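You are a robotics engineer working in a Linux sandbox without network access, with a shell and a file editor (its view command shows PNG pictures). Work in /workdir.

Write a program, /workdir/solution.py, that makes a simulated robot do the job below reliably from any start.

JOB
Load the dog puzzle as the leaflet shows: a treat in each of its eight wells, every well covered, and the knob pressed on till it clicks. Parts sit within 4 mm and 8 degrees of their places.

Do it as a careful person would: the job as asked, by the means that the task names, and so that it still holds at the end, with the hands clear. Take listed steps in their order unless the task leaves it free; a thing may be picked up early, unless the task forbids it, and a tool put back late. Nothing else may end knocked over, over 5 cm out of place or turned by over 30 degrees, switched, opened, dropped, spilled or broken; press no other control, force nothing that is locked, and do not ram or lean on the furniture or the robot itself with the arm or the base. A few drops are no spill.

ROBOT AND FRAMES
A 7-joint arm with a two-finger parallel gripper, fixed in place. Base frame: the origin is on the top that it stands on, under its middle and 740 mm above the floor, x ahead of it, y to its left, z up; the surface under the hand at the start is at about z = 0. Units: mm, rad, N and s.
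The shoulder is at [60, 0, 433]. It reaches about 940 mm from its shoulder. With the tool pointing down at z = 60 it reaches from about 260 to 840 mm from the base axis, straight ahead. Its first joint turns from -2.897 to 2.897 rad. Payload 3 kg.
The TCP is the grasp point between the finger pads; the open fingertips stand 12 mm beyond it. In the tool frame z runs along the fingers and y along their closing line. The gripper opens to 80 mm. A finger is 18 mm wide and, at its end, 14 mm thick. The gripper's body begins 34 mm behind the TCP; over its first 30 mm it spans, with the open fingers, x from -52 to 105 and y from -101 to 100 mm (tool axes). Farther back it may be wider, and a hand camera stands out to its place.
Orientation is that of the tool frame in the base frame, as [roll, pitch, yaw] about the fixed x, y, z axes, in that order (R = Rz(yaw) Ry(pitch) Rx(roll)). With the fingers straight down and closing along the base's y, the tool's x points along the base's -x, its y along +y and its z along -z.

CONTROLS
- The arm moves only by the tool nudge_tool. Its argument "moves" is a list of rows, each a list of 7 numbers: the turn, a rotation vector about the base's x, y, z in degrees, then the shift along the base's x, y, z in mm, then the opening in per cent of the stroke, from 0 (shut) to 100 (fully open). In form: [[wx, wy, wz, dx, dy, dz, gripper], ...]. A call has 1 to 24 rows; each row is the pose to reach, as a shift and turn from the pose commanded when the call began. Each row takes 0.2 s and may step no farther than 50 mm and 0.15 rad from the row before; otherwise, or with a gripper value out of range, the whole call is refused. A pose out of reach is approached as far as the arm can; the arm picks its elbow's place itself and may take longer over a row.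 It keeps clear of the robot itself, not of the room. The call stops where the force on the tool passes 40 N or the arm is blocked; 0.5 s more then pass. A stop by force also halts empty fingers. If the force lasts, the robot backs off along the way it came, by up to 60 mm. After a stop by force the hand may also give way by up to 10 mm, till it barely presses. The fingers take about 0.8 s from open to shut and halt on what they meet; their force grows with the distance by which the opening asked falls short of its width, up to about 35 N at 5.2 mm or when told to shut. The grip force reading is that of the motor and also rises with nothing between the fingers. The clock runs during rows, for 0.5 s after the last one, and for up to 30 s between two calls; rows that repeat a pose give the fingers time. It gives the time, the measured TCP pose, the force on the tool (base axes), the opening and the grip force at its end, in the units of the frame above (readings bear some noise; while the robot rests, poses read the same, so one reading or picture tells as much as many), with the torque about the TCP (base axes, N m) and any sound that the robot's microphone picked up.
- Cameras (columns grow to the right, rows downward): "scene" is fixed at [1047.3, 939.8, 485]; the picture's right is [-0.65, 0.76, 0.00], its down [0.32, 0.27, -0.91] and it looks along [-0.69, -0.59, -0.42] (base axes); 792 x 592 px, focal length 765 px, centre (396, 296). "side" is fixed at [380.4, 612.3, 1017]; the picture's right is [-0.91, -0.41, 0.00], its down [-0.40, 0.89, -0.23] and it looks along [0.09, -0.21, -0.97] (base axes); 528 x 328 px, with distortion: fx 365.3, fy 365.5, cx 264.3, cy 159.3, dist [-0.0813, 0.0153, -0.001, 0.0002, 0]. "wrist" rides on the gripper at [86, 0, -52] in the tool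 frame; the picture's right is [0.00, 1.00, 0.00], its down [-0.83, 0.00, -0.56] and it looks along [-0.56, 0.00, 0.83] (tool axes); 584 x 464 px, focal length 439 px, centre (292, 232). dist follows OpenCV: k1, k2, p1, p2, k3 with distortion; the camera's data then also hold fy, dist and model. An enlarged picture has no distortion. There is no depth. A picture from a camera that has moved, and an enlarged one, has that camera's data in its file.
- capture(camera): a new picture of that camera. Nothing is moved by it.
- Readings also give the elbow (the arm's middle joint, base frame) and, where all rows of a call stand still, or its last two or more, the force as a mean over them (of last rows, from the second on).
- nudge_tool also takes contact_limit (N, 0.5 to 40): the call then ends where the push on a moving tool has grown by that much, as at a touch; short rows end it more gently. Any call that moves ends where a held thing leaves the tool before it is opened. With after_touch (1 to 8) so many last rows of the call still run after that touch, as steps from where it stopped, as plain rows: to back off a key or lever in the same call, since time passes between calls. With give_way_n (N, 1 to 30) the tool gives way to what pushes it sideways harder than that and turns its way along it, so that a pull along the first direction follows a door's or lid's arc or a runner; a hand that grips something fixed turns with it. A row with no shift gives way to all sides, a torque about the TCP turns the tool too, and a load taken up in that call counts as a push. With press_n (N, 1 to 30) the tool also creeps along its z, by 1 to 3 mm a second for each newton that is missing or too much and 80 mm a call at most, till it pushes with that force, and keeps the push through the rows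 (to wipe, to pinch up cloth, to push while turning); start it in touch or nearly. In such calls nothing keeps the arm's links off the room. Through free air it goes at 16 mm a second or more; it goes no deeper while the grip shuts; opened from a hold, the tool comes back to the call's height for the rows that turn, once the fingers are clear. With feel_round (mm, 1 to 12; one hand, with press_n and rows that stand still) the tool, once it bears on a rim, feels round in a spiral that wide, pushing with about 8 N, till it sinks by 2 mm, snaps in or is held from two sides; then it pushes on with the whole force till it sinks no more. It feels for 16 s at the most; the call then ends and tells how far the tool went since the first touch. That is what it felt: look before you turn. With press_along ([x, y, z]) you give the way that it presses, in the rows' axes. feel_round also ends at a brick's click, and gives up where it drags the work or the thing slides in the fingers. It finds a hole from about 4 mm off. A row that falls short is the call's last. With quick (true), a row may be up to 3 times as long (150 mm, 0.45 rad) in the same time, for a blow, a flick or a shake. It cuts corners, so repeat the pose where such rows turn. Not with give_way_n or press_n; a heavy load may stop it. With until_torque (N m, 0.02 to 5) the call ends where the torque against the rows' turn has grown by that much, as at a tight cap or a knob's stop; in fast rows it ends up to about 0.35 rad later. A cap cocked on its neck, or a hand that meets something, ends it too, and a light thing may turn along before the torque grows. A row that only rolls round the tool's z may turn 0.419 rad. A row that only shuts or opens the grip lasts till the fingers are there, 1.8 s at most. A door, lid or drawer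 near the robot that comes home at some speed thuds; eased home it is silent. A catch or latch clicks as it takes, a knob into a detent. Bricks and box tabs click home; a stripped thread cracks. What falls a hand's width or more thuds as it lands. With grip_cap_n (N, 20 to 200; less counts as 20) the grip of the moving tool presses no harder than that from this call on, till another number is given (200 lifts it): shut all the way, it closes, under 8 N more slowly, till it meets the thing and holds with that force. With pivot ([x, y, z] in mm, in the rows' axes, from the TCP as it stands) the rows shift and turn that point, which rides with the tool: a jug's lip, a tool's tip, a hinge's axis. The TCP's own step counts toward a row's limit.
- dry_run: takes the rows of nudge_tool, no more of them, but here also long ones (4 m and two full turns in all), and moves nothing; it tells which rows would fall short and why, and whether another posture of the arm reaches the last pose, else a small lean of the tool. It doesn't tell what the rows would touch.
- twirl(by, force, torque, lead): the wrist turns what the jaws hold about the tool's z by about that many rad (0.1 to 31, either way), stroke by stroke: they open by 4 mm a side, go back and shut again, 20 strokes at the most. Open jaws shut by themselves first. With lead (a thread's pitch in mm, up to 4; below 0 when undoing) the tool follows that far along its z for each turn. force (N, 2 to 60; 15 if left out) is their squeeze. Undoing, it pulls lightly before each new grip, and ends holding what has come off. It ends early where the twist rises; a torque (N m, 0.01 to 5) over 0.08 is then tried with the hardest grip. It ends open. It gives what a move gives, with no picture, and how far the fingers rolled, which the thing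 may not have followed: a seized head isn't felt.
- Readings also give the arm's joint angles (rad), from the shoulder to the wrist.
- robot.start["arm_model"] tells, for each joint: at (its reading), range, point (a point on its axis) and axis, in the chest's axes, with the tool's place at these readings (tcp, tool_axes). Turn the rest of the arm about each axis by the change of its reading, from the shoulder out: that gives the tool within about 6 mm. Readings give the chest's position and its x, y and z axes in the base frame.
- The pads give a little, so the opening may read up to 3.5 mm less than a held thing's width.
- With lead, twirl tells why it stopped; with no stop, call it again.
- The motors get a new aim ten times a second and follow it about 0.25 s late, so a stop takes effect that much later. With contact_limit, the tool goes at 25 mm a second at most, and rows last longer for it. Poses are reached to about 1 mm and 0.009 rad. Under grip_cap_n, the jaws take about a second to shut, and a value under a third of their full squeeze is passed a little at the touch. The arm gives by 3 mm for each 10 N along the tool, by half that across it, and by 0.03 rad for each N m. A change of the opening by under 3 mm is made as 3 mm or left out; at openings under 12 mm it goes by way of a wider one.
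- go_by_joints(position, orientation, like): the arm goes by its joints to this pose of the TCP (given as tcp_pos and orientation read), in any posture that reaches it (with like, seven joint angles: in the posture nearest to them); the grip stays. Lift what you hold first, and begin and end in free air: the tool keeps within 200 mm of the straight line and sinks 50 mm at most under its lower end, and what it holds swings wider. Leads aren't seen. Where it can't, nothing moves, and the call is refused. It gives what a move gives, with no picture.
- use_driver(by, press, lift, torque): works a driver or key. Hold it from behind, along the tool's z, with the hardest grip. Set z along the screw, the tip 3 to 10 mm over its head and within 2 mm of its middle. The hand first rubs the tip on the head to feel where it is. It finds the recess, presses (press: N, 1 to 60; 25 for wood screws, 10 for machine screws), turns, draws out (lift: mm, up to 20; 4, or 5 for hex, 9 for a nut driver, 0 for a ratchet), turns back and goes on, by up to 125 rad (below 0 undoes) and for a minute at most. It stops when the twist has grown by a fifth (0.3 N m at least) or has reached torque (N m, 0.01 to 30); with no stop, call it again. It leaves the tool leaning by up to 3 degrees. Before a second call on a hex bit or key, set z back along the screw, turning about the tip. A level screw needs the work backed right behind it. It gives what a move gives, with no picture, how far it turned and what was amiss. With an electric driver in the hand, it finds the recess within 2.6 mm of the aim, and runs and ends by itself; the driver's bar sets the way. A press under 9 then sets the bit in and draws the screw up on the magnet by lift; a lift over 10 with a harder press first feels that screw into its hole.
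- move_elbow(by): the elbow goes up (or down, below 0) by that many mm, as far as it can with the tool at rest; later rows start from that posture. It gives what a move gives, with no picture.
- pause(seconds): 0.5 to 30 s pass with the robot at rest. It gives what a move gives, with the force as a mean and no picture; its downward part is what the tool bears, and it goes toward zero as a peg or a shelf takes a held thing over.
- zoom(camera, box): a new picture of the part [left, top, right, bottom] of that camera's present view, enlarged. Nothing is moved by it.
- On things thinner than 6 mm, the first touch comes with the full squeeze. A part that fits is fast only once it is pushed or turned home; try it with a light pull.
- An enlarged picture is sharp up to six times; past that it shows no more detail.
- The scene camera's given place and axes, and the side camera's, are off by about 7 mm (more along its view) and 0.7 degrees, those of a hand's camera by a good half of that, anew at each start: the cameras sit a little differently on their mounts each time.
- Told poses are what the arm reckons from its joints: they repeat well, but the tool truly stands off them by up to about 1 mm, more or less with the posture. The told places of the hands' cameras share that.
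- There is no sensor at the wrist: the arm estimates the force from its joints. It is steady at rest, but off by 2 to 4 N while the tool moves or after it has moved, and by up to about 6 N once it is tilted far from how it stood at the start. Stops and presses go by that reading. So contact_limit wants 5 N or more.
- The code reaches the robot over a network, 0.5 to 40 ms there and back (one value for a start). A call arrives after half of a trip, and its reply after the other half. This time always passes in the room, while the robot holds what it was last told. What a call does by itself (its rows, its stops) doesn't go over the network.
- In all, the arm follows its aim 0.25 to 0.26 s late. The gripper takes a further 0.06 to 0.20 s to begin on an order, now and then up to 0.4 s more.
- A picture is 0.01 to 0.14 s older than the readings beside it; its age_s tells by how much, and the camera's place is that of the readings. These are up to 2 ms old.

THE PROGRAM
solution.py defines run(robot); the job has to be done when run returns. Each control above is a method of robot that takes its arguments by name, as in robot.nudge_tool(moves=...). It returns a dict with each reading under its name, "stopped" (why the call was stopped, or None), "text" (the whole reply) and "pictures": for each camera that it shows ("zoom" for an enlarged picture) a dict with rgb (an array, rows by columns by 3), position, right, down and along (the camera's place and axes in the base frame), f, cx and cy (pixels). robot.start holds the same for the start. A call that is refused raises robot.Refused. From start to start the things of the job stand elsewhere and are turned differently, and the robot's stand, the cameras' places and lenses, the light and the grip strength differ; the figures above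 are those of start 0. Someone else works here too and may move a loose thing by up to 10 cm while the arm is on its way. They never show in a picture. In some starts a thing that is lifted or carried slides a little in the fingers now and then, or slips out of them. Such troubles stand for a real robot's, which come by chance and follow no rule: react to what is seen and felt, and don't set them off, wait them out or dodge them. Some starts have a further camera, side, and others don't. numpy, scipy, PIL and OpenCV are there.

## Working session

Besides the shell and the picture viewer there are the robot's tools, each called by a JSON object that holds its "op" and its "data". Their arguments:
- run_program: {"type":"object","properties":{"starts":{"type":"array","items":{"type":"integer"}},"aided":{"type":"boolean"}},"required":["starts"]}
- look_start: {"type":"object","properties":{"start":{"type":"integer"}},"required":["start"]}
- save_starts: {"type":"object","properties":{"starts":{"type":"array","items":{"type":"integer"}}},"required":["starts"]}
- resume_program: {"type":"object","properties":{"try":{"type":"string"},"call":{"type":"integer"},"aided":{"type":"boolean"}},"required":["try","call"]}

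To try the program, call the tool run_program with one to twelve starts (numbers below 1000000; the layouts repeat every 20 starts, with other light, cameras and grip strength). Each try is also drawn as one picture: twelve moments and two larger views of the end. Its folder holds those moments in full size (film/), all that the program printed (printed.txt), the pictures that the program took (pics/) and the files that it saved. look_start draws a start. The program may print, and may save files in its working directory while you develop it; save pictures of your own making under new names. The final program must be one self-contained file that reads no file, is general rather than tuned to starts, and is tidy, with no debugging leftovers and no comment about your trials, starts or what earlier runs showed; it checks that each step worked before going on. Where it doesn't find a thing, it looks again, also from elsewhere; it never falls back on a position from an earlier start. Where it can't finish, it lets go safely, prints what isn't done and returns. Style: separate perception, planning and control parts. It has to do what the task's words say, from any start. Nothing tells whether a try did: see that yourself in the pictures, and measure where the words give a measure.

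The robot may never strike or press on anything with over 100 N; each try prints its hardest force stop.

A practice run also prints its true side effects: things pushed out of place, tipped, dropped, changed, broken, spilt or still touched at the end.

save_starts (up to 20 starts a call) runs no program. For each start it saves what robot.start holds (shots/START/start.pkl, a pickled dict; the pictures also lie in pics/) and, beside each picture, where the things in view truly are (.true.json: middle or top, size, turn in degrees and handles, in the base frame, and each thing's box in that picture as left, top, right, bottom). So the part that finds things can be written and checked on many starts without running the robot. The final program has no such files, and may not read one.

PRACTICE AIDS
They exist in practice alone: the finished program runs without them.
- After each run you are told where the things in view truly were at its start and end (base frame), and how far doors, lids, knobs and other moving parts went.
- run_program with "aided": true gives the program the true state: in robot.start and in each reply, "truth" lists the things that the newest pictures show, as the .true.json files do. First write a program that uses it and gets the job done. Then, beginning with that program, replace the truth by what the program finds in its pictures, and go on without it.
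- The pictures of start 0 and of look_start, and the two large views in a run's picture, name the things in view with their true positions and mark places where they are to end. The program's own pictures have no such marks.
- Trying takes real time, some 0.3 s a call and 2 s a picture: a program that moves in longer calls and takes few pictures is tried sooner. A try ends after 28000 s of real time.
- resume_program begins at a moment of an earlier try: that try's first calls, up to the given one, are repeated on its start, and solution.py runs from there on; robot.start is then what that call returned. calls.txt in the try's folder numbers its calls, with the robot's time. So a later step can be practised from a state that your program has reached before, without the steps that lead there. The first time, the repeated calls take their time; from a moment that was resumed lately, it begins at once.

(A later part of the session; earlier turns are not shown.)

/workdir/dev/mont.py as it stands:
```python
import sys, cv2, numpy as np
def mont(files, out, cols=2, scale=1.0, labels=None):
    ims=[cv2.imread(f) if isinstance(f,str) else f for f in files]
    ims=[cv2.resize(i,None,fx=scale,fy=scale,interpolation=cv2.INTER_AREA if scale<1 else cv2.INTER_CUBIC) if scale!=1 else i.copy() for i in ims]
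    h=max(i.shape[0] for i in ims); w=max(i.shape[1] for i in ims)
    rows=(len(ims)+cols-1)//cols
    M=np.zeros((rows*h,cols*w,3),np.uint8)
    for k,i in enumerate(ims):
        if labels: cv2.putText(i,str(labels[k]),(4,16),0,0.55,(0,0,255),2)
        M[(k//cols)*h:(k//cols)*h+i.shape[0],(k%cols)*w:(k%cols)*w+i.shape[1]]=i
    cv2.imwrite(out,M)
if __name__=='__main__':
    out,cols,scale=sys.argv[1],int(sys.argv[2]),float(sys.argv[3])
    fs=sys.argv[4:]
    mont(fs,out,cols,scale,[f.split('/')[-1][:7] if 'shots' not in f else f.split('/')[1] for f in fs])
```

```bash
cd /workdir && cat dev/src/e_control.py dev/src/z_dev.py dev/build.py dev/ev.sh dev/ed.py
```

```text
# ======================================================================================
# Control
# ======================================================================================

class Mishap(Exception):
    """A step went otherwise than planned, so the table needs a fresh look."""


class Arm:
    """Moves the tool through poses. Rows count from the commanded pose, which is kept here."""
    ROWS, ROW_TURN = 20, 0.13

    def __init__(self, robot):
        self.robot = robot
        self.reading = robot.start
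        self.aim = self.tool
        self.opening = FULL_OPENING
        self.camera = Camera()
        self.held = None        # the part in the fingers, in the tool's frame
        self.held_width = 0.0
        self.heard = ""

    @property
    def tool(self):
        rotation = Rotation.from_euler("xyz", self.reading["orientation"]).as_matrix()
        return pose(rotation, self.reading["tcp_pos"])

    @property
    def width(self):
        return self.reading["gripper_width"]

    @property
    def has_heard_click(self):
        return "snap" in self.heard or "click" in self.heard

    def rows(self, poses):
        return [[*map(float, np.degrees(rotation_between(self.aim, target))),
                 *map(float, (target - self.aim)[:3, 3]), 100 * self.opening / FULL_OPENING]
                for target in poses]

    def can_follow(self, *paths):
        picks = [path[pick] for path in paths
                 for pick in np.unique(np.linspace(0, len(path) - 1, 8).round().astype(int))]
        try:
            reply = self.robot.dry_run(moves=self.rows(picks))
        except self.robot.Refused:
            note("dry refused")  #dev
            return False
        note("dry", reply["text"][:150]) if "would fall short" in reply else None  #dev
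        return "would fall short" not in reply

    def send(self, poses, **options):
        """One call of rows; returns why it was stopped, if it was."""
        self.reading = self.robot.nudge_tool(moves=self.rows(poses), **options)
        self.heard += str(self.reading.get("heard", ""))
        stopped = self.reading["stopped"]
        note_move(self, poses[-1], options)  #dev
        if not stopped:
            self.aim = poses[-1]
        elif "on the row's line" in stopped:
            way = unit((poses[-1] - self.aim)[:3, 3])
            self.aim = shift(*way * (way @ (self.tool - self.aim)[:3, 3])) @ self.aim
        else:
            self.aim = self.tool
        if self.held is not None and self.width < self.held_width - 6:
            name, self.held = self.held.shape.name, None
            raise Mishap(f"the {name} slipped out")
        return stopped

    def follow(self, path, step=40.0, **options):
        """Goes through these poses in short rows; returns why it was stopped, if it was."""
        poses = []
        for start, end in zip([self.aim, *path], path):
            count = max(distance(start, end) / step,
                        np.linalg.norm(rotation_between(start, end)) / self.ROW_TURN)
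            poses += [between(start, end, share)
                      for share in np.linspace(0, 1, int(np.ceil(count - 0.01)) + 1)[1:]]
        for first in range(0, len(poses), self.ROWS):
            rows = poses[first:first + self.ROWS]
            stopped = self.send(rows + rows[-1:], **options)
            if stopped:
                return stopped
        return None

    def move(self, path, step=40.0):
        """Goes through free air."""
        stopped = self.follow(path, step)
        if stopped or distance(self.tool, self.aim) > 4:
            self.aim = self.tool
            raise Mishap(f"the arm did not get through ({stopped})")
        self.aim = between(self.aim, self.tool, 0.15)

    def feel(self, goal, step=2.5, limit=7.0):
        """Goes gently toward a pose; True if it met something on the way."""
        return bool(self.follow([goal], step, contact_limit=limit))

    def grip(self, opening, force=200):
        self.opening = opening
        self.send([self.aim] * 3, grip_cap_n=force)

    def release(self):
        self.held = None
        self.grip(release_opening(self.held_width))

    def untwist(self):
        """Brings the elbow back over the line from shoulder to wrist, where it has drifted off."""
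        if abs(self.reading["joint angles"][2]) > 0.3:
            before = self.reading["joint angles"]  #dev
            self.reading = self.robot.move_elbow(by=150)
            note("elbow", np.round(before, 2), np.round(self.reading["joint angles"], 2), self.reading["stopped"], (self.tool - self.aim)[:3, 3].round(1))  #dev
        if abs(self.reading["joint angles"][2]) > 0.9 and self.aim[2, 3] > 330:
            azimuth, _, _, roll, *_ = np.radians(posture(self.aim))
            self.reading = self.robot.go_by_joints(
                position=self.reading["tcp_pos"], orientation=self.reading["orientation"],
                like=[float(azimuth), 0, 0, 2, 0, 1.5, float(-roll)])
            self.aim = self.tool
            note("joints", np.round(self.reading["joint angles"], 2), self.reading["stopped"])  #dev

    def look(self):
        """A wrist picture with the fingers masked."""
        picture = self.robot.capture(camera="wrist")["pictures"]["wrist"]
        view = View(picture, self.camera, self.tool, self.width)
        note_view(view, picture, self)  #dev
        return view.behind(view.fingers)






import pickle, time, traceback
_LOG = open("log.txt", "w"); _SHOTS = []; _STATE = {"truth": None, "t0": time.time(), "clock": 0}
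np.set_printoptions(suppress=True, linewidth=200)
def _fmt(a, b):
    s = f"{a.shape.name} {a.middle.round(1)} h{heading(a.frame):.1f} t{tilt(a.frame):.1f} sc {a.score:.2f}"
    if b is not None:
        s += f" d{(a.middle - b.middle).round(1)} r{np.degrees(rotation_between(b.frame, a.frame)).round(1)}"
    return s
def note(*a):
    a = list(a)
    if len(a) > 2 and isinstance(a[1], Thing):
        if _SHOTS: _SHOTS[-1]["fits"].append((a[0], a[1].shape.name, a[1].frame))
        a[1:3] = [_fmt(a[1], a[2])]
    print(*a, file=_LOG, flush=True)
def note_move(arm, want, options):
    r = arm.reading; _STATE["clock"] = r["clock"]
    st = (r["stopped"] or "")[:110]
    print(f"  mv t{r['clock']:.0f} {want[:3,3].round(1)} e{(arm.tool-want)[:3,3].round(1)} {np.degrees(np.linalg.norm(rotation_between(want,arm.tool))):.1f} F{r['force']} w{r['gripper_width']} q{np.round(r['joint angles'],1)}", options or "", r.get("heard", ""), st and "STOP " + st, file=_LOG, flush=True)
def note_view(view, picture, arm):
    p = dict(picture); p["rgb"] = cv2.imencode(".png", picture["rgb"])[1]
    _SHOTS.append(dict(pic=p, tool=view.tool, w=view.opening, camera=arm.camera.__dict__, fits=[], held=arm.held and (arm.held.shape.name, arm.held.frame)))
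    print(f" view {len(_SHOTS)-1} (real {time.time()-_STATE['t0']:.0f})", file=_LOG, flush=True)
def note_scene(scene):
    n = _STATE["scenes"] = _STATE.get("scenes", 0) + 1
    h = np.maximum(scene.relief().heights, scene.clutter.heights)
    cv2.imwrite(f"scene{n}.png", cv2.applyColorMap((np.sqrt(np.clip(h/260, 0, 1))*255).astype(np.uint8), cv2.COLORMAP_TURBO)[::-1])
    pickle.dump(dict(mat=(scene.mat.shape.solids, scene.mat.frame), puzzle=scene.puzzle.frame, clutter=(scene.clutter.centre, scene.clutter.heights[::5, ::5]), loose=[(p.shape.name, p.frame) for p in scene.loose], filled=[p.name for p in scene.filled]), open(f"scene{n}.pkl", "wb"))
    note("filled", sorted(p.name for p in scene.filled))
_run = run
def run(robot):
    try:
        _run(robot)
    except Exception:
        note(traceback.format_exc()); raise
    finally:
        pickle.dump(_SHOTS, open("log.pkl", "wb"))
import sys
src=''.join(open(f'/workdir/dev/src/{n}.py').read() for n in ('a_geometry','b_models','c_perception','d_planning','e_control','f_task'))
if 'final' in sys.argv: src=''.join(l for l in src.splitlines(True) if not l.rstrip().endswith('#dev'))
else: src+=open('/workdir/dev/src/z_dev.py').read()
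compile(src,'solution.py','exec'); open('/workdir/solution.py','w').write(src); print(src.count('\n'),'lines')
#!/bin/bash
# usage: ev.sh run pattern before [after]
grep -n -B${3:-8} -A${4:-0} "$2" runs/$1/log.txt | sed -e 's/ q\[[^]]*\]//' -e 's/stopped in //' -e 's/: the force on the tool changed.*/ touch/' -e 's/  */ /g' -e "s/{'contact_limit'/{cl/" -e "s/{'grip_cap_n'/{cap/" | cut -c1-${W:-165}
def sub(path, old, new):
    s=open(path).read(); assert s.count(old)==1, (path, s.count(old), old[:60]); open(path,'w').write(s.replace(old,new))
def block(path, start, end, new):
    s=open(path).read(); assert s.count(start)==1,(path,start,s.count(start)); i=s.index(start); j=s.index(end,i+1) if end else len(s); open(path,'w').write(s[:i]+new+s[j:])
A,B,C,D,E_,F,Z=[f'/workdir/dev/src/{n}.py' for n in ('a_geometry','b_models','c_perception','d_planning','e_control','f_task','z_dev')]
```

```bash
cd /workdir && cat dev/src/f_task.py
```

```text
# ======================================================================================
# The job
# ======================================================================================

class GiveUp(Exception):
    """The job can't be finished."""


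class Job:
    TRIES = 9                   # for each place

    def __init__(self, robot):
        self.robot = robot
        self.arm = Arm(robot)
        self.scene = None
        self.calibrated = False
        self.clicked = False

    # ---- Getting about and looking ----

    def go(self, goal, room=None):
        arm = self.arm
        way = (goal - arm.aim)[:3, 3]
        if np.hypot(*way[:2]) < 6 and np.linalg.norm(rotation_between(arm.aim, goal)) < 0.07:
            arm.move([goal], 25)
            return
        up, across, down = (room or Room(self.scene)).route(arm.aim, goal, arm.opening, arm.held)
        arm.move(up, 25)
        arm.move(across)
        arm.untwist()
        arm.move(down, 25)

    def can_reach(self, room, *tools):
        """Whether the arm can go to these poses, one after the other."""
        legs = []
        for start, goal in zip([self.arm.aim, *tools], tools):
            _, across, _ = room.route(start, above(goal, 60), self.arm.opening)
            legs.append(across + [goal])
        return self.arm.can_follow(*legs)

    def first_in_reach(self, room, ways):
        return next((tool for _, tool in itertools.islice(ways, 30) if self.can_reach(room, tool)),
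                    None)

    def rise(self, height):
        self.arm.move(rising(self.arm.aim, shift(z=height) @ self.arm.aim), 25)

    def look_from(self, tools):
        views, room = [], Room(self.scene)
        for tool in tools:
            self.go(tool, room)
            views.append(self.past_held(self.arm.look()))
        return views

    def past_held(self, view):
        held = self.arm.held
        solids = Thing(held.shape, view.tool @ held.frame).solids if held else []
        return view.behind(view.fingers + solids)

    def find_table(self):
        """Finds the mat roughly, in the fixed camera's picture or else by looking round."""
        camera = Camera()
        views = [View(self.robot.start["pictures"]["scene"], camera)]
        balance_colours(camera, views)
        ahead = SHOULDER * (1, 1, 0) + (350, 0, 0)
        mat = find_mat(views, ahead, 900)
        if mat is None or np.ptp(mat.shape.vertices[:, 1]) < 250:
            self.scene = Scene(Thing(Shape("mat", [np.zeros((1, 3))], MAT_COLOUR), shift(*ahead)))
            views = self.look_from([overview_poses(tool_at((azimuth, 500, 0, 0, 0, 0))[:3, 3])[0]
                                    for azimuth in range(90, -91, -30)])
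            balance_colours(self.arm.camera, views)
            mat = find_mat(views, ahead, 900)
        if mat is None:
            raise GiveUp("the mat was not found")
        self.scene = Scene(mat)

    def survey(self, widely=False):
        """Looks over the whole table and finds everything anew."""
        arm, scene = self.arm, self.scene
        arm.opening = 66
        targets = list(survey_targets(scene.mat, 170, 140))
        if widely:
            targets += list(survey_targets(scene.mat, 330, 250)[::-1])
        pairs = [self.look_from(overview_poses(target, (-35, 35))) for target in targets]
        views = [view for pair in pairs for view in pair]
        if not self.calibrated:
            balance_colours(arm.camera, views)
        scene.loose = []
        if not scene.locate_puzzle(views, PUZZLE_SEEN if self.calibrated else 0.3):
            raise Mishap("the puzzle was not found")
        close = self.look_from(puzzle_poses(scene.puzzle))
        if not self.calibrated:
            scene.puzzle = calibrate(arm.camera, scene.puzzle, views + close)
            note("calibrated", scene.puzzle, None, arm.camera.correction[:3, 3].round(1))  #dev
            self.calibrated = True
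        elif not scene.follow_puzzle(close):
            raise Mishap("the puzzle has moved")
        scene.mat = find_mat(views, scene.mat.middle, 500) or scene.mat
        views = [aligned(view.behind(view.fingers), scene.puzzle) for view in views + close]
        scene.check_places(views[-2:])
        scene.find_loose(views)
        scene.clutter = find_clutter(pairs, scene.relief())
        note_scene(scene)  #dev

    # ---- Taking a part ----

    def plan(self, parts, place):
        """The part that is easiest to bring to a place, with its room and its plan."""
        options = []
        for part in parts:
            room = Room(self.scene, part)
            ways = plans(room, part, place, self.arm.aim)
            first = next(ways, None)
            if first:
                options.append((first.cost, part, room, itertools.chain([first], ways)))
                if first.grasp.cost < 3 and not first.staged:
                    break
        for _, part, room, ways in sorted(options, key=lambda option: option[0]):
            for plan in itertools.islice(ways, 60):
                if self.can_reach(room, plan.grasp.tool, plan.release):
                    note("plan", place.name, part.middle.round(), "cost %.1f/%.1f" % (plan.grasp.cost, plan.cost), "staged" * plan.staged, posture(plan.grasp.tool).round(), posture(plan.release).round(), plan.grasp.opening)  #dev
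                    return part, room, plan
        raise Mishap(f"no way was found to take a {place.shape.name}")

    def take(self, place):
        """Looks closely at a part for this place and grasps it; returns the plan."""
        arm, scene = self.arm, self.scene
        parts = scene.spare_parts(place.shape)
        if not parts:
            raise Mishap(f"no {place.shape.name} was found")
        part, room, plan = self.plan([part for part in parts if in_track(part, scene.puzzle)] or parts,
                                     place)
        views = []
        for height in (LOOK_HEIGHT, 24):
            arm.opening = plan.grasp.opening
            self.go(above(plan.grasp.tool, height), room)
            views.append(arm.look())
            part = scene.refit_loose(part, views)
            if part is None:
                raise Mishap(f"the {place.shape.name} has moved")
            part, room, plan = self.plan([part], place)
        grasp = plan.grasp
        arm.opening = grasp.opening
        self.go(above(grasp.tool, 24), room)
        arm.grip(grasp.opening)
        if arm.feel(grasp.tool, step=4, limit=8):
            raise Mishap("the fingers met something")
        arm.grip(0, force=20 if place.shape is TREAT else 200)
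        if not -4 < arm.width - grasp.width < 2.5:
            arm.grip(grasp.opening)
            raise Mishap(f"the {place.shape.name} was missed")
        scene.loose.remove(part)
        arm.held, arm.held_width = squeezed(part, arm.tool), grasp.width
        return plan

    # ---- Putting it down ----

    def hold(self):
        """What the planners need to know of the hand."""
        return self.arm.held, release_opening(self.arm.held_width), self.arm.aim

    def held_part(self):
        return Thing(self.arm.held.shape, self.arm.tool @ self.arm.held.frame)

    def check_hold(self):
        """Looks at the part in the fingers; returns the picture with that part masked."""
        view = self.arm.look()
        seen = refit_held(self.arm.held, view)
        if seen.score > 0.4:
            self.arm.held = seen
        return self.past_held(view)

    def let_go(self):
        self.arm.release()
        self.rise(LOOK_HEIGHT)

    def set_down(self):
        """Puts the held part on a free spot of the mat."""
        arm, scene, room = self.arm, self.scene, Room(self.scene)
        spots = free_spots(room, arm.held.shape)
        for height in (40, 10):
            tool = self.first_in_reach(room, ways_down(room, spots, *self.hold()))
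            if tool is None:
                raise Mishap("there is no room to put a part down")
            self.go(above(tool, height), room)
            if height > 10:
                self.check_hold()
        arm.feel(shift(z=0.3) @ tool)
        part = self.held_part()
        note("put down", part, None, posture(tool).round())  #dev
        self.let_go()
        scene.loose.insert(0, part)
        if scene.refit_loose(part, [arm.look()]) is None:
            raise Mishap("a part did not stay where it was put")

    def aim_at(self, place):
        """The tool pose that has the held part lowered into its place."""
        room = Room(self.scene)
        tool = self.first_in_reach(room, ways_into(room, place, *self.hold()))
        if tool is None:
            raise Mishap(f"the {place.name} can't be put in as it is held")
        return tool

    def line_up(self, place):
        """Brings the held part over its place and looks at both."""
        scene = self.scene
        for _ in range(2):
            self.go(above(self.aim_at(place), 60))
            view = self.check_hold()
            if scene.follow_puzzle([view]):
                return view
            if not scene.locate_puzzle(self.look_from(puzzle_poses(scene.puzzle))):
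                break
        raise Mishap("the puzzle has moved")

    def insert(self, place):
        """Lowers the held part into its place, trying a little aside where it catches."""
        arm, shape = self.arm, place.shape
        enough = {TREAT: 6, SLIDER: 1.6, KNOB: 4.5}.get(shape, shape.entry - 4)
        for aside in ((0, 0), (0, 0), (1.3, 0), (-1.3, 0), (0, 1.3), (0, -1.3)):
            high_view = self.line_up(place)
            self.go(above(self.aim_at(place), shape.entry + 6))
            self.scene.follow_puzzle([high_view, self.check_hold()])
            tool = shift(*aside) @ self.aim_at(place)
            self.go(above(tool, shape.entry + 5))
            arm.heard = ""
            arm.feel(shift(z=0 if shape is TREAT else -2.5) @ tool)
            note("gap", (arm.tool - tool)[:3, 3].round(1))  #dev
            if arm.tool[2, 3] - tool[2, 3] < enough:
                return
            arm.move([shift(z=shape.entry + 6) @ tool], 10)
        raise Mishap(f"the {place.name} would not go in")

    def slide(self, place):
        """Draws the held slider along the track, a hair past its stop."""
        arm, puzzle = self.arm, self.scene.puzzle
        local = inverse(puzzle.frame) @ self.held_part().frame
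        way = place.position[0] + 0.6 * np.sign(place.slide) - local[0, 3]
        start = pose(arm.aim[:3, :3], arm.tool[:3, 3] + 0.6 * UP)
        arm.move([start])
        arm.feel(shift(*way * puzzle.frame[:3, 0]) @ start, step=4, limit=10)

    def press_home(self, most_force):
        """Pushes down in small steps until the knob clicks."""
        arm, start = self.arm, self.arm.aim
        for depth in np.arange(1.5, 26, 1.5):
            if arm.has_heard_click or arm.reading["force"][2] > most_force:
                break
            if arm.send([shift(z=-depth) @ start] * 3):
                break
        self.clicked = self.clicked or arm.has_heard_click
        arm.follow([shift(z=arm.tool[2, 3] - arm.aim[2, 3]) @ arm.aim], 5)

    def press_with_tips(self, place):
        """Presses the knob, which sits on its pin, with the shut fingers."""
        arm = self.arm
        top = apply(place.frame(self.scene.puzzle), (0, 0, KNOB.height + TIP_LENGTH))
        tool = tool_at((*posture(shift(*top))[:3], 45, 0, 0))
        self.go(above(tool, 30))
        arm.grip(0)
        arm.heard = ""
        arm.feel(shift(z=-2) @ tool)
        self.press_home(45)
        self.rise(LOOK_HEIGHT)

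    def fill(self, place):
        """One go at a place. It may only bring the part into a better position."""
        arm, scene = self.arm, self.scene
        plan = self.take(place)
        if in_track(self.held_part(), scene.puzzle):
            self.slide(place)
        elif plan.staged:
            self.set_down()
            return
        else:
            self.insert(place)
            if place.slide:
                self.slide(place)
            if place.shape is KNOB:
                self.press_home(32)
        part = self.held_part()
        self.let_go()
        view = arm.look()
        covered = view.behind(view.blockers + ([] if place.shape is TREAT else part.solids))
        if not (scene.follow_puzzle([covered]) and scene.is_filled(place, [view])):
            if place.shape is not TREAT:
                scene.loose.append(part)
            raise Mishap(f"the {place.name} does not sit right")
        scene.filled.add(place)

    # ---- The whole ----

    def recover(self, widely):
        """Gets the hand free and clear, then surveys the table."""
        if self.arm.held is not None:
            self.set_down()
        if self.arm.aim[2, 3] < 150:
            self.rise(LOOK_HEIGHT)
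        self.survey(widely)

    def to_do(self):
        return [place for place in PLACES
                if place not in self.scene.filled or place.shape is KNOB and not self.clicked]

    def advance(self, place):
        """One go at the next place, and a look at the whole puzzle after the last."""
        scene = self.scene
        if place in scene.filled:
            self.press_with_tips(place)
        else:
            self.fill(place)
        if not self.to_do():
            views = self.look_from(puzzle_poses(scene.puzzle))
            scene.follow_puzzle(views)
            scene.check_places(views)
            if self.to_do():
                raise Mishap(f"the {self.to_do()[0].name} does not sit right")

    def load(self):
        self.find_table()
        tries, mishaps, surveyed = dict.fromkeys(PLACES, 0), 0, False
        while self.to_do():
            place = self.to_do()[0]
            tries[place] += 1
            if tries[place] > self.TRIES:
                raise GiveUp(f"the {place.name} failed too often")
            try:
                if not surveyed:
                    self.recover(widely=mishaps > 1)
                    surveyed = True
                for place in self.to_do()[:1]:
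                    self.advance(place)
                mishaps = 0
            except Mishap as mishap:
                print(f"Looking again: {mishap}.")
                note("MISHAP", mishap)  #dev
                mishaps, surveyed = mishaps + 1, False

    def retire(self):
        """Leaves the hand empty and clear of the table."""
        arm = self.arm
        try:
            if arm.held is not None:
                self.set_down()
        except Mishap:
            if arm.held is not None:
                arm.feel(shift(z=-arm.aim[2, 3]) @ arm.aim, step=4)
                arm.release()
        arm.follow(rising(arm.aim, shift(z=max(200 - arm.aim[2, 3], 0)) @ arm.aim), 25)


def run(robot):
    job = Job(robot)
    try:
        job.load()
    except (GiveUp, robot.Refused) as problem:
        print(f"Stopping: {problem}.")
    job.retire()
    undone = job.to_do() if job.scene else PLACES
    print("Not done: " + ", ".join(place.name for place in undone) if undone
          else "The puzzle is loaded.")
```

```bash
cd /workdir && sed -n 1,330p dev/src/c_perception.py
```

```text
# ======================================================================================
# Perception
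# ======================================================================================

PUZZLE_SEEN, PART_SEEN = 0.55, 0.5  # the least scores at which a fit is believed


@dataclass
class Camera:
    """What all pictures of one camera share: how it sits on its mount, and its colour cast."""
    correction: np.ndarray = field(default_factory=IDENTITY.copy)
    gains: np.ndarray = field(default_factory=lambda: np.full(3, 1 / 160))


class View:
    """A picture with its camera's pose and the tool's. Solids that block it are masked."""

    def __init__(self, picture, camera, tool=IDENTITY, opening=0.0):
        axes = np.column_stack([picture["right"], picture["down"], picture["along"]])
        self.told = pose(Rotation.from_matrix(axes).as_matrix(), picture["position"])
        self.camera, self.tool, self.opening = camera, tool, opening
        self.focal = picture["f"]
        self.centre = np.array([picture["cx"], picture["cy"]]) - 0.5
        self.smooth = cv2.GaussianBlur(picture["rgb"].astype(np.float32), (0, 0), 0.8)
        self.matches = {}
        self.blockers, self.free = [], self.mask(())

    def mask(self, blockers):
        """1 where the picture shows the scene, 0 at its border and on these solids."""
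        blocked = np.ones(self.smooth.shape[:2], np.uint8)
        blocked[1:-1, 1:-1] = 0
        for solid in blockers:
            outline = cv2.convexHull(self.project(solid).round().astype(np.int32))
            cv2.fillConvexPoly(blocked, outline, 1)
        return 1 - cv2.dilate(blocked, disc(3)).astype(np.float32)

    def from_tool(self):
        """The same picture in the tool's frame."""
        view = copy.copy(self)
        view.told, view.tool = inverse(self.tool) @ self.told, IDENTITY
        return view

    def behind(self, blockers):
        """The same picture with other solids masked."""
        view = copy.copy(self)
        view.blockers, view.free = list(blockers), self.mask(blockers)
        return view

    @property
    def fingers(self):
        return [apply(self.tool, corners(*box)) for box in finger_boxes(self.opening)]

    @property
    def frame(self):
        return self.told @ self.camera.correction

    def local(self, points):
        frame = self.frame
        return (points - frame[:3, 3]) @ frame[:3, :3]

    def project(self, points):
        local = self.local(points)
        return local[..., :2] / np.maximum(local[..., 2:], 1.0) * self.focal + self.centre

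    def rays(self, pixels):
        flat = (pixels - self.centre) / self.focal
        return np.column_stack([flat, np.ones(len(flat))]) @ self.frame[:3, :3].T

    def on_level(self, pixels, height):
        """Where the rays through these pixels meet a level plane."""
        eye, rays = self.frame[:3, 3], self.rays(pixels)
        return eye + rays * (height - eye[2]) / np.minimum(rays[:, 2:], -1e-3)

    def match(self, colour):
        """How well each pixel has this colour, from 0 to 1."""
        key = colour, tuple(self.camera.gains)
        if key not in self.matches:
            balanced = (self.smooth * self.camera.gains).astype(np.float32)
            balanced = np.where(self.smooth > 248, balanced.max(axis=2, keepdims=True), balanced)
            hue, saturation, brightness = cv2.split(cv2.cvtColor(balanced, cv2.COLOR_RGB2HSV))
            middle, half = np.mean(colour.hue), np.ptp(colour.hue) / 2
            result = ramp(abs((hue - middle + 180) % 360 - 180), half + 4, half - 4)
            for values, (low, high) in ((saturation, colour.saturation),
                                        (brightness, colour.brightness),
                                        (saturation * brightness, colour.chroma)):
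                result = result * ramp(values, low - 0.03, low + 0.03)
                result = result * ramp(values, high + 0.03, high - 0.03)
            self.matches[key] = result.astype(np.float32)
        return self.matches[key]


def sample(image, pixels):
    """An image's values at a table of pixels, and zero outside it."""
    return cv2.remap(image, pixels.astype(np.float32), None, cv2.INTER_LINEAR)


def balance_colours(camera, views):
    """Sets a camera's gains so that the mat shows its known colour."""
    for colour in (Colour((222, 315), (0.08, 0.4), (0.3, 9)), MAT_COLOUR):
        pixels = np.vstack([view.smooth[view.match(colour) > 0.9] for view in views])
        pixels = pixels[pixels.max(axis=1) < 250]
        if len(pixels) > 1000:
            level = pixels.mean(axis=1, keepdims=True)
            camera.gains = MAT_BALANCE / np.median(pixels / level, axis=0) / np.median(level)


class Relief:
    """A height map of the table, in cells of 1 mm."""
    SIZE = 1300

    def __init__(self, centre, heights=None):
        self.centre = np.round(centre[:2])
        self.origin = self.centre - self.SIZE // 2
        self.heights = np.zeros((self.SIZE,) * 2, np.float32) if heights is None else heights

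    def cells(self, points):
        return np.clip(np.rint(points[..., :2] - self.origin).astype(np.int32), 0, self.SIZE - 1)

    def at(self, points):
        cells = self.cells(points)
        return self.heights[cells[..., 1], cells[..., 0]]

    def adding(self, things):
        heights = self.heights.copy()
        for thing in things:
            normal = thing.frame[:3, 2] if tilt(thing.frame) < 20 else UP
            for solid in thing.solids:
                outline = cv2.convexHull(self.cells(solid))
                x, y, width, depth = cv2.boundingRect(outline)
                inside = cv2.fillConvexPoly(np.zeros((depth, width), np.uint8), outline - (x, y), 1)
                rows, columns = np.ogrid[y:y + depth, x:x + width]
                top = ((solid @ normal).max() - normal[0] * (columns + self.origin[0])
                       - normal[1] * (rows + self.origin[1])) / normal[2]
                window = heights[y:y + depth, x:x + width]
                window[:] = np.maximum(window, inside * top)
        return Relief(self.centre, heights)

    def depth(self, points):
        """How far the deepest of these points lies under the surface."""
        return float((self.at(points) - points[..., 2]).max())

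    def joined(self, other):
        return Relief(self.centre, np.maximum(self.heights, other.heights))

    def widened(self, margin):
        return Relief(self.centre, cv2.dilate(self.heights, disc(margin)))

    def hides(self, points, eye):
        walk = points[:, None] + unit(eye - points)[:, None] * np.arange(5, 90, 3)[:, None]
        return (self.at(walk) > walk[..., 2] + 1.5).any(axis=1)

    def grid(self, centre, half, cell):
        """The surface's points in a square about a centre."""
        steps = np.arange(-half, half + 1, cell, dtype=float)
        flat = np.stack(np.meshgrid(centre[0] + steps, centre[1] + steps), axis=-1)
        return np.dstack([flat, self.at(flat)])


def side_normals(directions):
    return unit(np.column_stack([directions[:, 1], -directions[:, 0]]))


def model_edges(thing, view):
    """Points of a thing that should show as edges, with their outward normals in the picture."""
    if thing.shape.rims is not None:
        points = apply(thing.frame, thing.shape.rims[:, :3])
        ahead = apply(thing.frame, thing.shape.rims[:, :3] + thing.shape.rims[:, 3:])
        return points, side_normals(view.project(ahead) - view.project(points))
    hulls = []
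    for solid in thing.solids:
        pixels = view.project(solid)
        loop = cv2.convexHull(pixels.astype(np.float32), returnPoints=False)[:, 0]
        loop = np.append(loop, loop[0])
        hulls.append((solid[loop], pixels[loop], side_normals(np.diff(pixels[loop], axis=0))))
    points, normals = [], []
    for hull in hulls:
        vertices, pixels, sides = hull
        run = np.append(0, np.cumsum(np.linalg.norm(np.diff(pixels, axis=0), axis=1)))
        count = int(np.clip(run[-1] / 3, 16, 120))
        place = np.interp((np.arange(count) + 0.5) / count * run[-1], run, np.arange(len(run)))
        side = np.minimum(place.astype(int), len(sides) - 1)
        along = vertices[side] + (place - side)[:, None] * np.diff(vertices, axis=0)[side]
        beyond = view.project(along) + 0.7 * sides[side]
        outer = np.ones(count, bool)
        for _, other, other_sides in (each for each in hulls if each is not hull):
            outer &= (beyond @ other_sides.T > (other[:-1] * other_sides).sum(axis=1)).any(axis=1)
        points.append(along[outer])
        normals.append(sides[side][outer])
    return np.vstack(points), np.vstack(normals)


@dataclass
class Edges:
    """Model edges in one view, and how far off the picture shows them."""
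    points: np.ndarray
    normals: np.ndarray
    offsets: np.ndarray         # pixels, along the normals
    strengths: np.ndarray       # from 0 to 1
    scale: np.ndarray           # pixels per mm


def measure_edges(thing, view, reach, relief):
    """Looks across each visible model edge, as far as reach, for the edge in the picture."""
    if view.local(thing.middle)[2] < 30 and thing.shape.rims is None:
        return None
    points, normals = model_edges(thing, view)
    pixels, depth = view.project(points), view.local(points)[:, 2]
    seen = (depth > 30) & (sample(view.free, pixels[None])[0] > 0.99)
    if relief is not None:
        seen &= ~relief.hides(points, view.frame[:3, 3])
    if seen.sum() < 6:
        return None
    points, normals, pixels = points[seen], normals[seen], pixels[seen]
    scale = view.focal / depth[seen]
    span = np.clip(reach * scale, 2.5, 60)[:, None]
    steps = np.arange(-np.ceil(span.max()) - 3, np.ceil(span.max()) + 4)
    lines = pixels[:, None] + steps[:, None] * normals[:, None]
    colours = sample(view.smooth, lines)
    contrast = np.linalg.norm(colours[:, 4:-2] - colours[:, 2:-4], axis=2)
    contrast /= colours.mean(axis=(1, 2))[:, None] + 30
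    strength = ramp(contrast, 0.02, 0.1) * (sample(view.free, lines)[:, 3:-3] > 0.99)
    if thing.shape.rims is None:
        inside = sample(view.match(thing.shape.colour), lines)
        inner = np.maximum(inside[:, :-6], inside[:, 1:-5])
        strength *= 0.1 + 0.9 * ramp(inner - inside[:, 6:], 0.0, 0.6)
    steps = steps[3:-3]
    merit = strength * np.sqrt(contrast) * np.maximum(1 - 0.5 * (steps / span) ** 2, 0)
    merit[:, 1:-1] *= (contrast[:, 1:-1] >= contrast[:, :-2]) & (contrast[:, 1:-1] >= contrast[:, 2:])
    rows, best = np.arange(len(points)), 1 + merit[:, 1:-1].argmax(axis=1)
    before, peak, after = (contrast[rows, best + k] for k in (-1, 0, 1))
    between = np.clip((after - before) / np.maximum(4 * peak - 2 * (before + after), 1e-6), -1, 1)
    found = strength[rows, best] * (merit[rows, best] > 0)
    return Edges(points, normals, steps[best] + between, found, scale)


def agreement(thing, views, relief=None):
    """The share of a thing's visible edges that the pictures show where the model has them."""
    found = [measure_edges(thing, view, 1.0, relief) for view in views]
    marks = [edges.strengths * np.exp(-0.5 * (edges.offsets ** 2 / (1 + (0.45 * edges.scale) ** 2)))
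             for edges in found if edges]
    return float(np.concatenate(marks).sum() / (sum(map(len, marks)) + 5)) if marks else 0.0


def edge_equations(thing, view, reach, relief=None):
    """Weighted equations that tie edge offsets to a twist of the thing and one of the camera."""
    edges = measure_edges(thing, view, reach, relief)
    if edges is None:
        return np.zeros((0, 13))
    local = view.local(edges.points)
    inward = -(edges.normals * local[:, :2]).sum(axis=1) / local[:, 2]
    own = np.column_stack([edges.normals, inward]) * edges.scale[:, None]
    world = own @ view.frame[:3, :3].T
    noise = 0.5 ** 2 + (0.2 * edges.scale) ** 2
    tolerance = noise + (0.3 * reach * edges.scale) ** 2
    weights = edges.strengths / noise / (1 + edges.offsets ** 2 / tolerance)
    weights *= min(1.0, 15 / len(weights))  # neighbouring edge points err alike
    return np.column_stack([world, np.cross(edges.points - thing.middle, world),
                            -own, -np.cross(local, own), edges.offsets]) * np.sqrt(weights)[:, None]


def solve_step(equations, slack, so_far):
    """The least-squares step, held back so that the steps so far stay within the slack."""
    rows, offsets = equations[:, :len(slack)], equations[:, -1]
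    return np.linalg.solve(rows.T @ rows + np.diag(slack ** -2.0),
                           rows.T @ offsets - so_far / slack ** 2)


def in_radians(slack):
    return np.array([*slack[:3], *np.radians(slack[3:])])


def moved(thing, step):
    about = shift(*thing.middle)
    return Thing(thing.shape, about @ twist(step) @ inverse(about) @ thing.frame)


def fit(thing, views, slack, reach=6.0, relief=None):
    """Moves a thing until its edges lie on those of the pictures.

    slack tells how far it may be off: along x, y and z (mm) and about these axes (degrees).
    """
    total = np.zeros(6)
    for span in np.append(np.geomspace(reach, 1.0, 6), 1.0):
        equations = np.vstack([edge_equations(thing, view, span, relief) for view in views])
        step = solve_step(equations, in_radians(slack), total)
        thing, total = moved(thing, step), total + step
    thing.score = agreement(thing, views, relief)
    return thing


def calibrate(camera, puzzle, views):
    """Finds how the wrist camera truly sits, from views of the puzzle and of the fingers."""
    slack = np.append(in_radians((10, 10, 0.1, 0.5, 0.5, 5)), in_radians((4, 4, 7, 0.6, 0.6, 0.6)))
    total = np.zeros(12)
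    puzzle = Thing(PUZZLE, shift(*puzzle.frame[:2, 3], PUZZLE_TOP) @ turn("z", heading(puzzle.frame)))
    fingers = [(Thing(finger_marks(view.opening), view.tool), view.behind(())) for view in views]
    for with_fingers, reach in ((False, 14), (False, 5), (True, 3.5), (True, 2)):
        for span in np.geomspace(reach, 1.0, 6):
            equations = [edge_equations(puzzle, view, span + with_fingers) for view in views]
            if with_fingers:
                equations += [edge_equations(marks, view, span) * (np.arange(13) >= 6) * 3
                              for marks, view in fingers]
            step = solve_step(np.vstack(equations), slack, total)
            puzzle, total = moved(puzzle, step[:6]), total + step
            camera.correction = camera.correction @ twist(step[6:])
    puzzle.score = agreement(puzzle, views)
    return puzzle


def aligned(view, puzzle):
    """The view with the arm's small errors of pose taken out, so that the puzzle shows true."""
    seen = fit(puzzle, [view], (1.5, 1.5, 0.7, 0.15, 0.15, 0.15), 4)
    view = copy.copy(view)
    view.told = puzzle.frame @ inverse(seen.frame) @ view.told
    return view


def colour_map(views, colour, points):
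    """How well the views agree that a table of points has this colour."""
    total, count = np.zeros(points.shape[:2], np.float32), 0.3
    for view in views:
        pixels = view.project(points)
        free = sample(view.free, pixels)
        total, count = total + free * sample(view.match(colour), pixels), count + free
    return total / count


def find_mat(views, centre, half):
    """The mat as a flat box, with x along its longer side, or None."""
    cell = 3
```

```bash
cd /workdir && sed -n 331,624p dev/src/c_perception.py; cat dev/off.py dev/crop.py
```

```text
    points = Relief(centre).grid(centre, half, cell) + MAT_TOP * UP
    mask = (colour_map(views, MAT_COLOUR, points) > 0.5).astype(np.uint8)
    mask = cv2.morphologyEx(mask, cv2.MORPH_OPEN, disc(2))
    labels, count = ndimage.label(cv2.dilate(mask, disc(8)))
    sizes = np.bincount(labels[mask > 0], minlength=count + 1)
    if sizes.max() * cell ** 2 < 150 ** 2:
        return None
    flat = points[(labels == sizes.argmax()) & (mask > 0)][:, :2].astype(np.float32)
    middle, size, angle = cv2.minAreaRect(flat)
    shape = Shape("mat", [prism(rectangle(max(size) / 2, min(size) / 2), 0, MAT_TOP)], MAT_COLOUR)
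    return Thing(shape, shift(*middle) @ turn("z", angle + 90 * (size[1] > size[0])))


def footprint_filter(shape, yaw, cell):
    """A kernel that rewards colour inside a shape's footprint and penalises it just outside."""
    half = int(shape.radius / cell) + 7
    inside = np.zeros((2 * half + 1,) * 2, np.uint8)
    for solid in Thing(shape, turn("z", yaw)).solids:
        cells = np.rint(solid[:, :2] / cell + half).astype(np.int32)
        cv2.fillConvexPoly(inside, cv2.convexHull(cells), 1)
    around = cv2.dilate(inside, disc(6)) - cv2.dilate(inside, disc(2))
    return (inside / inside.sum() - around / around.sum()).astype(np.float32)


def colour_spots(shape, views, ground, centre, half):
    """Yields point and yaw wherever the colours look like this shape, best first."""
    cell = 2
    points = ground.grid(centre, half, cell)
    level = PUZZLE_THICKNESS if shape is PUZZLE else 0.4 * shape.height
    colours = colour_map(views, shape.colour, points + level * UP)
    yaws = np.arange(0, max(shape.likeness, 1), min(30, 600 / shape.radius))
    votes = np.array([cv2.filter2D(colours, -1, footprint_filter(shape, yaw, cell)) for yaw in yaws])
    best = votes.max(axis=0)
    peaks = np.argwhere((best == ndimage.maximum_filter(best, int(shape.radius / cell) + 5))
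                        & (best > 0.15))
    for row, column in sorted(peaks, key=lambda peak: -best[tuple(peak)])[:shape.count + 6]:
        yield points[row, column], yaws[votes[:, row, column].argmax()]


def resting(shape, attitude, point):
    """A part in this attitude, with its middle over a point and its lowest point at its height."""
    frame = attitude @ shift(*-shape.middle)
    return Thing(shape, shift(*(point - apply(frame, shape.vertices)[:, 2].min() * UP)) @ frame)


def attitudes(shape, yaw):
    """The ways in which a thing that looks turned by yaw is likely to lie."""
    if shape.symmetry:
        return [turn("z", yaw + extra) for extra in np.arange(0, shape.symmetry, shape.likeness)]
    lying = [turn("z", angle) @ turn("y", 90) for angle in range(0, 180, 45)]
    return [IDENTITY] + (lying if shape is TREAT else [])


def best_fit(guesses, views, reach, relief):
    fits = [fit(guess, views, (8, 8, 5, 6, 6, 12), reach, relief) for guess in guesses]
    return max(fits, key=lambda thing: thing.score - 0.0003 * tilt(thing.frame))


def settled(part):
    """The part with the measuring noise taken out of a small tilt, and right side up if alike."""
    frame = part.frame
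    if part.shape.reversible and tilt(frame) > 90:
        frame = frame @ shift(z=part.shape.height) @ turn("x", 180)
    if tilt(frame) < (8 if part.shape.radius < 15 else 2):
        frame = shift(*part.middle) @ turn("z", heading(frame)) @ shift(*-part.shape.middle)
    return Thing(part.shape, frame, part.score)


def overlap(first, second):
    """Whether two things would take up the same room."""
    inside = apply(inverse(second.frame), first.middle) - second.shape.middle
    return bool((abs(inside) < np.ptp(second.shape.vertices, axis=0) / 2 + (2, 2, 12)).all())


def find_parts(shape, views, ground, centre, half, known=()):
    """Parts of this shape near a centre that aren't among the known things, best first."""
    found = []
    for point, yaw in colour_spots(shape, views, ground, centre, half):
        guesses = [resting(shape, attitude, point) for attitude in attitudes(shape, yaw)]
        if not any(overlap(guesses[0], other) for other in known):
            found.append(best_fit(guesses, views, 7, ground))
    parts = []
    for thing in sorted(found, key=lambda thing: -thing.score):
        if not any(overlap(thing, other) for other in [*known, *parts]):
            parts.append(thing)
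    return parts


def stereo_points(left, right):
    """Points on textured surfaces, from two views that lie side by side."""
    base = right.frame[:3, 3] - left.frame[:3, 3]
    down = unit(np.cross(left.frame[:3, 2], base))
    axes = np.column_stack([unit(base), down, np.cross(unit(base), down)])
    height, width = left.free.shape
    margin = 128
    pixels = np.stack(np.meshgrid(np.arange(-margin, width), np.arange(height)), axis=-1)
    rays = np.dstack([(pixels - left.centre) / left.focal, np.ones(pixels.shape[:2])]) @ axes.T
    maps = [view.project(view.frame[:3, 3] + 1000 * rays) for view in (left, right)]
    images = [sample(view.smooth, at).astype(np.uint8) for view, at in zip((left, right), maps)]
    matcher = cv2.StereoSGBM_create(0, margin, 5, P1=600, P2=4800, disp12MaxDiff=1,
                                    uniquenessRatio=15, speckleWindowSize=150, speckleRange=1)
    disparity = matcher.compute(*images) / 16
    grey = images[0].mean(axis=2, dtype=np.float32)
    across, upright = (cv2.blur(abs(cv2.Sobel(grey, -1, *order, scale=1 / 8)), (5, 5))
                       for order in ((1, 0), (0, 1)))
    partner = sample(sample(right.free, maps[1]),
                     pixels + np.dstack([margin - disparity, 0 * disparity]))
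    good = (disparity > 10) & (across > np.maximum(1.5, 0.6 * upright))
    good &= sample(left.free, maps[0]) * partner > 0.99
    depth = left.focal * np.linalg.norm(base) / disparity[good]
    return left.frame[:3, 3] + rays[good] * depth[:, None]


def find_clutter(pairs, known):
    """A relief of the large things that stand on the table besides those in the known relief."""
    cell = 5
    points = np.vstack([stereo_points(*pair) for pair in pairs])
    points = points[(points[:, 2] > 14) & (points[:, 2] > known.widened(10).at(points) + 14)]
    index = (known.cells(points) // cell)[:, ::-1].T
    heights, counts = np.zeros((2, Relief.SIZE // cell, Relief.SIZE // cell), np.float32)
    np.maximum.at(heights, tuple(index), points[:, 2])
    np.add.at(counts, tuple(index), 1)
    heights *= counts >= 4
    closed = cv2.morphologyEx(heights, cv2.MORPH_CLOSE, disc(2))
    labels, _ = ndimage.label(cv2.morphologyEx(closed, cv2.MORPH_OPEN, disc(1)) > 0)
    smooth, clutter = cv2.medianBlur(closed, 3), np.zeros_like(heights)
    for label in np.flatnonzero(np.bincount(labels.ravel()) * cell ** 2 > 50 ** 2)[1:]:
        measured = (labels == label) & (heights > 0) & (smooth > 0)
        surface = interpolate.griddata(np.argwhere(measured), smooth[measured],
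                                       tuple(np.indices(heights.shape)), fill_value=0)
        solid = cv2.morphologyEx((surface > 0).astype(np.uint8), cv2.MORPH_OPEN, disc(4))
        if solid.sum() * cell ** 2 > 65 ** 2:
            clutter = np.maximum(clutter, surface * solid)
    return Relief(known.centre, np.kron(clutter, np.ones((cell, cell))).astype(np.float32))


def holds_treat(views, well):
    """Whether a treat shows down in the well whose mouth has this frame, and none beside it."""
    def share(radii, height):
        points = apply(well, lathe([(radius, height) for radius in radii], 24))[None]
        return colour_map(views, TREAT.colour, points).mean()

    note("well", round(share((2, 5, 7, 9), -4), 2), round(share((19, 22), 0), 2)) if len(views) < 3 else None  #dev
    return share((2, 5, 7, 9), -4) > 0.2 and share((19, 22), 0) < 0.06


def in_track(part, puzzle):
    """Whether a part is a slider that sits down between the rails."""
    local = shift(y=-TRACK_Y) @ inverse(puzzle.frame) @ part.frame
    return bool(part.shape.name == SLIDER.name and tilt(local) < 4
                and (abs(local[:3, 3]) < (SLIDE + 3, 3, 2.5)).all())


def refit_held(held, view):
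    """The part in the fingers as a picture shows it, in the tool's frame."""
    views = [view.from_tool()]
    spin = 3 if held.shape is BLOCK else 1
    steady = fit(held, views, (1.5, 0.3, 0.7, 0.2, 0.4, spin), 3)
    pivot = shift(z=PAD_MIDDLE)
    slid = [shift(z=down) @ pivot @ turn("y", angle) @ inverse(pivot) @ held.frame
            for down in (0, 5) for angle in (0, -15, 15)]
    fits = [fit(Thing(held.shape, frame), views, (4, 0.4, 4, 1, 8, 2 * spin), 5) for frame in slid]
    best = max([steady, *fits], key=lambda thing: thing.score + 0.1 * (thing is steady))
    note("held", best, held, round(steady.score, 2), round(max(f.score for f in fits), 2), "SLID" * (best is not steady))  #dev
    return best


class Scene:
    """All that is known about the table. Until it is surveyed, all of it counts as tall clutter."""

    def __init__(self, mat):
        self.mat = mat
        self.puzzle = None
        self.clutter = Relief(mat.middle)
        self.clutter.heights += 250
        self.loose = []
        self.filled = set()

    def placed(self):
        return [Thing(place.shape, place.frame(self.puzzle)) for place in PLACES
                if place in self.filled and place.shape is not TREAT]

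    def ground(self):
        """The surfaces that parts can lie on."""
        slab = Thing(replace(PUZZLE, solids=PUZZLE.solids[:1]), self.puzzle.frame)
        return Relief(self.mat.middle).adding([self.mat, slab])

    def relief(self, without=None):
        """Everything but the clutter and one loose part."""
        things = [STAND, self.mat, *([self.puzzle, *self.placed()] if self.puzzle else [])]
        return Relief(self.mat.middle).adding(
            things + [part for part in self.loose if part is not without])

    def spare_parts(self, shape):
        return [part for part in self.loose if part.shape.name == shape.name]

    def wanted(self, shape):
        """How many parts of this shape have yet to be put in."""
        return sum(place.shape is shape and place not in self.filled for place in PLACES)

    def fitted_puzzle(self, guess, views, slack, reach):
        covers = [solid for place in self.filled if place.shape is not TREAT
                  for solid in Thing(place.shape, place.frame(guess)).solids]
        covers += [solid for part in self.loose for solid in part.solids] + guess.solids[2:3]
        return fit(guess, [view.behind(view.blockers + covers) for view in views], slack, reach)

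    def follow_puzzle(self, views):
        """Follows the puzzle where it has been nudged; False if the views don't show it there."""
        seen = self.fitted_puzzle(self.puzzle, views, (2, 2, 0.4, 0.1, 0.1, 0.7), 5)
        note("puzzle", seen, self.puzzle)  #dev
        if seen.score > PUZZLE_SEEN:
            self.puzzle = seen
        return seen.score > PUZZLE_SEEN

    def locate_puzzle(self, views, least=PUZZLE_SEEN):
        """Searches the views for the puzzle; False if they don't show it."""
        bare = Relief(self.mat.middle).adding([self.mat])
        spots = itertools.islice(colour_spots(PUZZLE, views, bare, self.mat.middle, 400), 2)
        guesses = [Thing(PUZZLE, shift(*point[:2], PUZZLE_TOP) @ attitude)
                   for point, yaw in spots for attitude in attitudes(PUZZLE, yaw)]
        if self.filled:
            guesses = [guess for guess in [self.puzzle, *guesses]
                       if guess.frame[:3, 0] @ self.puzzle.frame[:3, 0] > 0]
        fits = [self.fitted_puzzle(guess, views, (10, 10, 0.5, 0.3, 0.3, 5), 14) for guess in guesses]
        best = max(fits, key=lambda thing: thing.score, default=None)
        note("located", best, self.puzzle)  #dev
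        if best is None or best.score < least:
            return False
        self.puzzle = best
        return True

    def seated_part(self, place, views):
        """The part at its place or on its slide toward it, as the views show it, or None."""
        goal, shape = place.frame(self.puzzle), place.shape.seated()
        others = [thing for thing in self.placed() if distance(thing.frame, goal) > 1]
        relief = Relief(self.mat.middle).adding(others)
        shares = np.linspace(0, 1, 6) if place.slide else [0]
        fits = [fit(Thing(shape, goal @ shift(x=-share * place.slide)), views, (3, 3, 0.4, 2, 2, 4),
                    6, relief) for share in shares]
        best = max(fits, key=lambda thing: thing.score)
        note("seated " + place.name, best, Thing(shape, goal)) if best.score > 0.3 or len(views) < 3 else None  #dev
        return best if best.score > PART_SEEN else None

    def is_filled(self, place, views):
        if place.shape is TREAT:
            return holds_treat(views, place.frame(self.puzzle) @ shift(z=WELL_DEPTH))
        part = self.seated_part(place, views)
        if part is None:
            return False
        error = inverse(place.frame(self.puzzle)) @ part.frame
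        turned = abs(heading(error)) if place.shape.symmetry else 0
        return bool(np.linalg.norm(error[:2, 3]) < (1.8 if place.slide else 3.2)
                    and abs(error[2, 3]) < 2.5 and tilt(error) < 5 and turned < 6)

    def check_places(self, views):
        """Tells anew which places are filled. A treat that is down in its well stays there."""
        self.filled = {place for place in PLACES
                       if place.shape is TREAT and place in self.filled
                       or self.is_filled(place, views)}

    def find_loose(self, views):
        """Finds the parts that have yet to be put in."""
        halfway = [self.seated_part(place, views) for place in PLACES
                   if place.slide and place not in self.filled]
        self.loose = [part for part in halfway if part and in_track(part, self.puzzle)][:1]
        sunken = [Thing(TREAT, place.frame(self.puzzle)) for place in self.filled
                  if place.shape is TREAT]
        for shape in PARTS:
            lacking = self.wanted(shape) - len(self.spare_parts(shape))
            if lacking > 0:
                found = find_parts(shape, views, self.ground(), self.mat.middle, 500,
                                   self.placed() + sunken + self.loose)
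                note("found " + shape.name, *[f"{p.middle.round()} t{tilt(p.frame):.0f} {p.score:.2f};" for p in found[:lacking + 1]])  #dev
                self.loose += [settled(part) for part in found[:lacking] if part.score > PART_SEEN]

    def refit_loose(self, part, views):
        """The part as close views show it, or None if it isn't there any more."""
        relief, shape = self.relief(without=part), part.shape
        foot = np.append(part.middle[:2], self.ground().at(part.middle))
        level, free = [], [part]
        if not in_track(part, self.puzzle):
            level = [resting(shape, attitude, foot)
                     for attitude in attitudes(shape, heading(part.frame))]
            free += [Thing(shape, part.frame @ turn("z", 90))] * (shape.likeness == 90)
        level = [fit(guess, views, (4, 4, 0.6, 0.4, 0.4, 15), 6, relief) for guess in level]
        free = [fit(guess, views, (4, 4, 1.5, 5, 5, 10), 6, relief) for guess in free]
        best = max(level + free, key=lambda thing: thing.score + 0.07 * (thing in level))
        note("part", best, part, [round(f.score, 2) for f in level], [round(f.score, 2) for f in free])  #dev
        if best.score < PART_SEEN:
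            return None
        self.loose[self.loose.index(part)] = best = settled(best)
        return best


import pickle,json,sys,time,glob
sys.path.insert(0,'dev')
from mont import mont
exec(''.join(open(f'dev/src/{n}.py').read() for n in ('a_geometry','b_models','c_perception','d_planning')))
np.set_printoptions(suppress=True,linewidth=200,precision=1)
def note(*a): pass
SH={s.name:s for s in PARTS+(PUZZLE,)}
N={'meaty dog treat':TREAT,'sliding cover':SLIDER,'stop block':BLOCK,'hiding cup':CUP,'swivel bone':BONE,'dog puzzle base':PUZZLE}
def draw(view,things,relief=None,reach=1.0,z=1):
    im=cv2.resize(view.smooth[...,::-1].astype(np.uint8),None,fx=z,fy=z,interpolation=cv2.INTER_CUBIC).copy()
    fr=cv2.resize(view.free,None,fx=z,fy=z)<.5; im[fr]=im[fr]*.7+(50,0,50)
    for t in things:
        e=measure_edges(t,view,reach,relief)
        if e is None: continue
        for p,o,s,sc in zip(view.project(e.points),e.offsets,e.strengths,e.scale):
            ok=s*np.exp(-.5*o*o/(1+(.45*sc)**2))>.5
            cv2.circle(im,tuple(np.rint((p+.5)*z-.5).astype(int).tolist()),0 if z*sc<1.5 else 1,(0,255,0) if ok else (0,0,255),-1)
    return im
def load_scene(f):
    d=pickle.load(open(f,'rb'))
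    sc=Scene(Thing(Shape('mat',d['mat'][0],MAT_COLOUR),d['mat'][1]))
    sc.puzzle=Thing(PUZZLE,d['puzzle']); sc.clutter=Relief(d['clutter'][0],np.kron(d['clutter'][1],np.ones((5,5),np.float32)))
    sc.loose=[Thing(SH[n],fr,.9) for n,fr in d['loose']]; sc.filled={p for p in PLACES if p.name in d['filled']}
    return sc
def shots(run): return pickle.load(open(f'runs/{run}/log.pkl','rb'))
def view_of(s):
    p=dict(s['pic']); p['rgb']=cv2.imdecode(p['rgb'],1); v=View(p,Camera(**s['camera']),s['tool'],s['w']); return v.behind(v.fingers)
def fits_of(s): return [Thing(SH[n].seated() if k.startswith('seated') else SH[n],(s['tool']@f if k=='held' else f)) for k,n,f in s['fits'] if n in SH]
exec(open('dev/off.py').read())
def crop(run,k,z=3,half=60,which=0,colour=True):
    s=shots(run)[k]; v=view_of(s); fs=fits_of(s); t=fs[which]
    c=v.project(t.middle).round().astype(int); x0,y0=np.clip(c-half,0,(584-2*half,464-2*half))
    sl=(slice(y0*z,(y0+2*half)*z),slice(x0*z,(x0+2*half)*z))
    im=draw(v,fs[which:which+1],z=z)[sl]
    m=cv2.resize((v.match(t.shape.colour)*255).astype(np.uint8),None,fx=z,fy=z)[sl]
    return [im,cv2.cvtColor(m,cv2.COLOR_GRAY2BGR)] if colour else [im]
```

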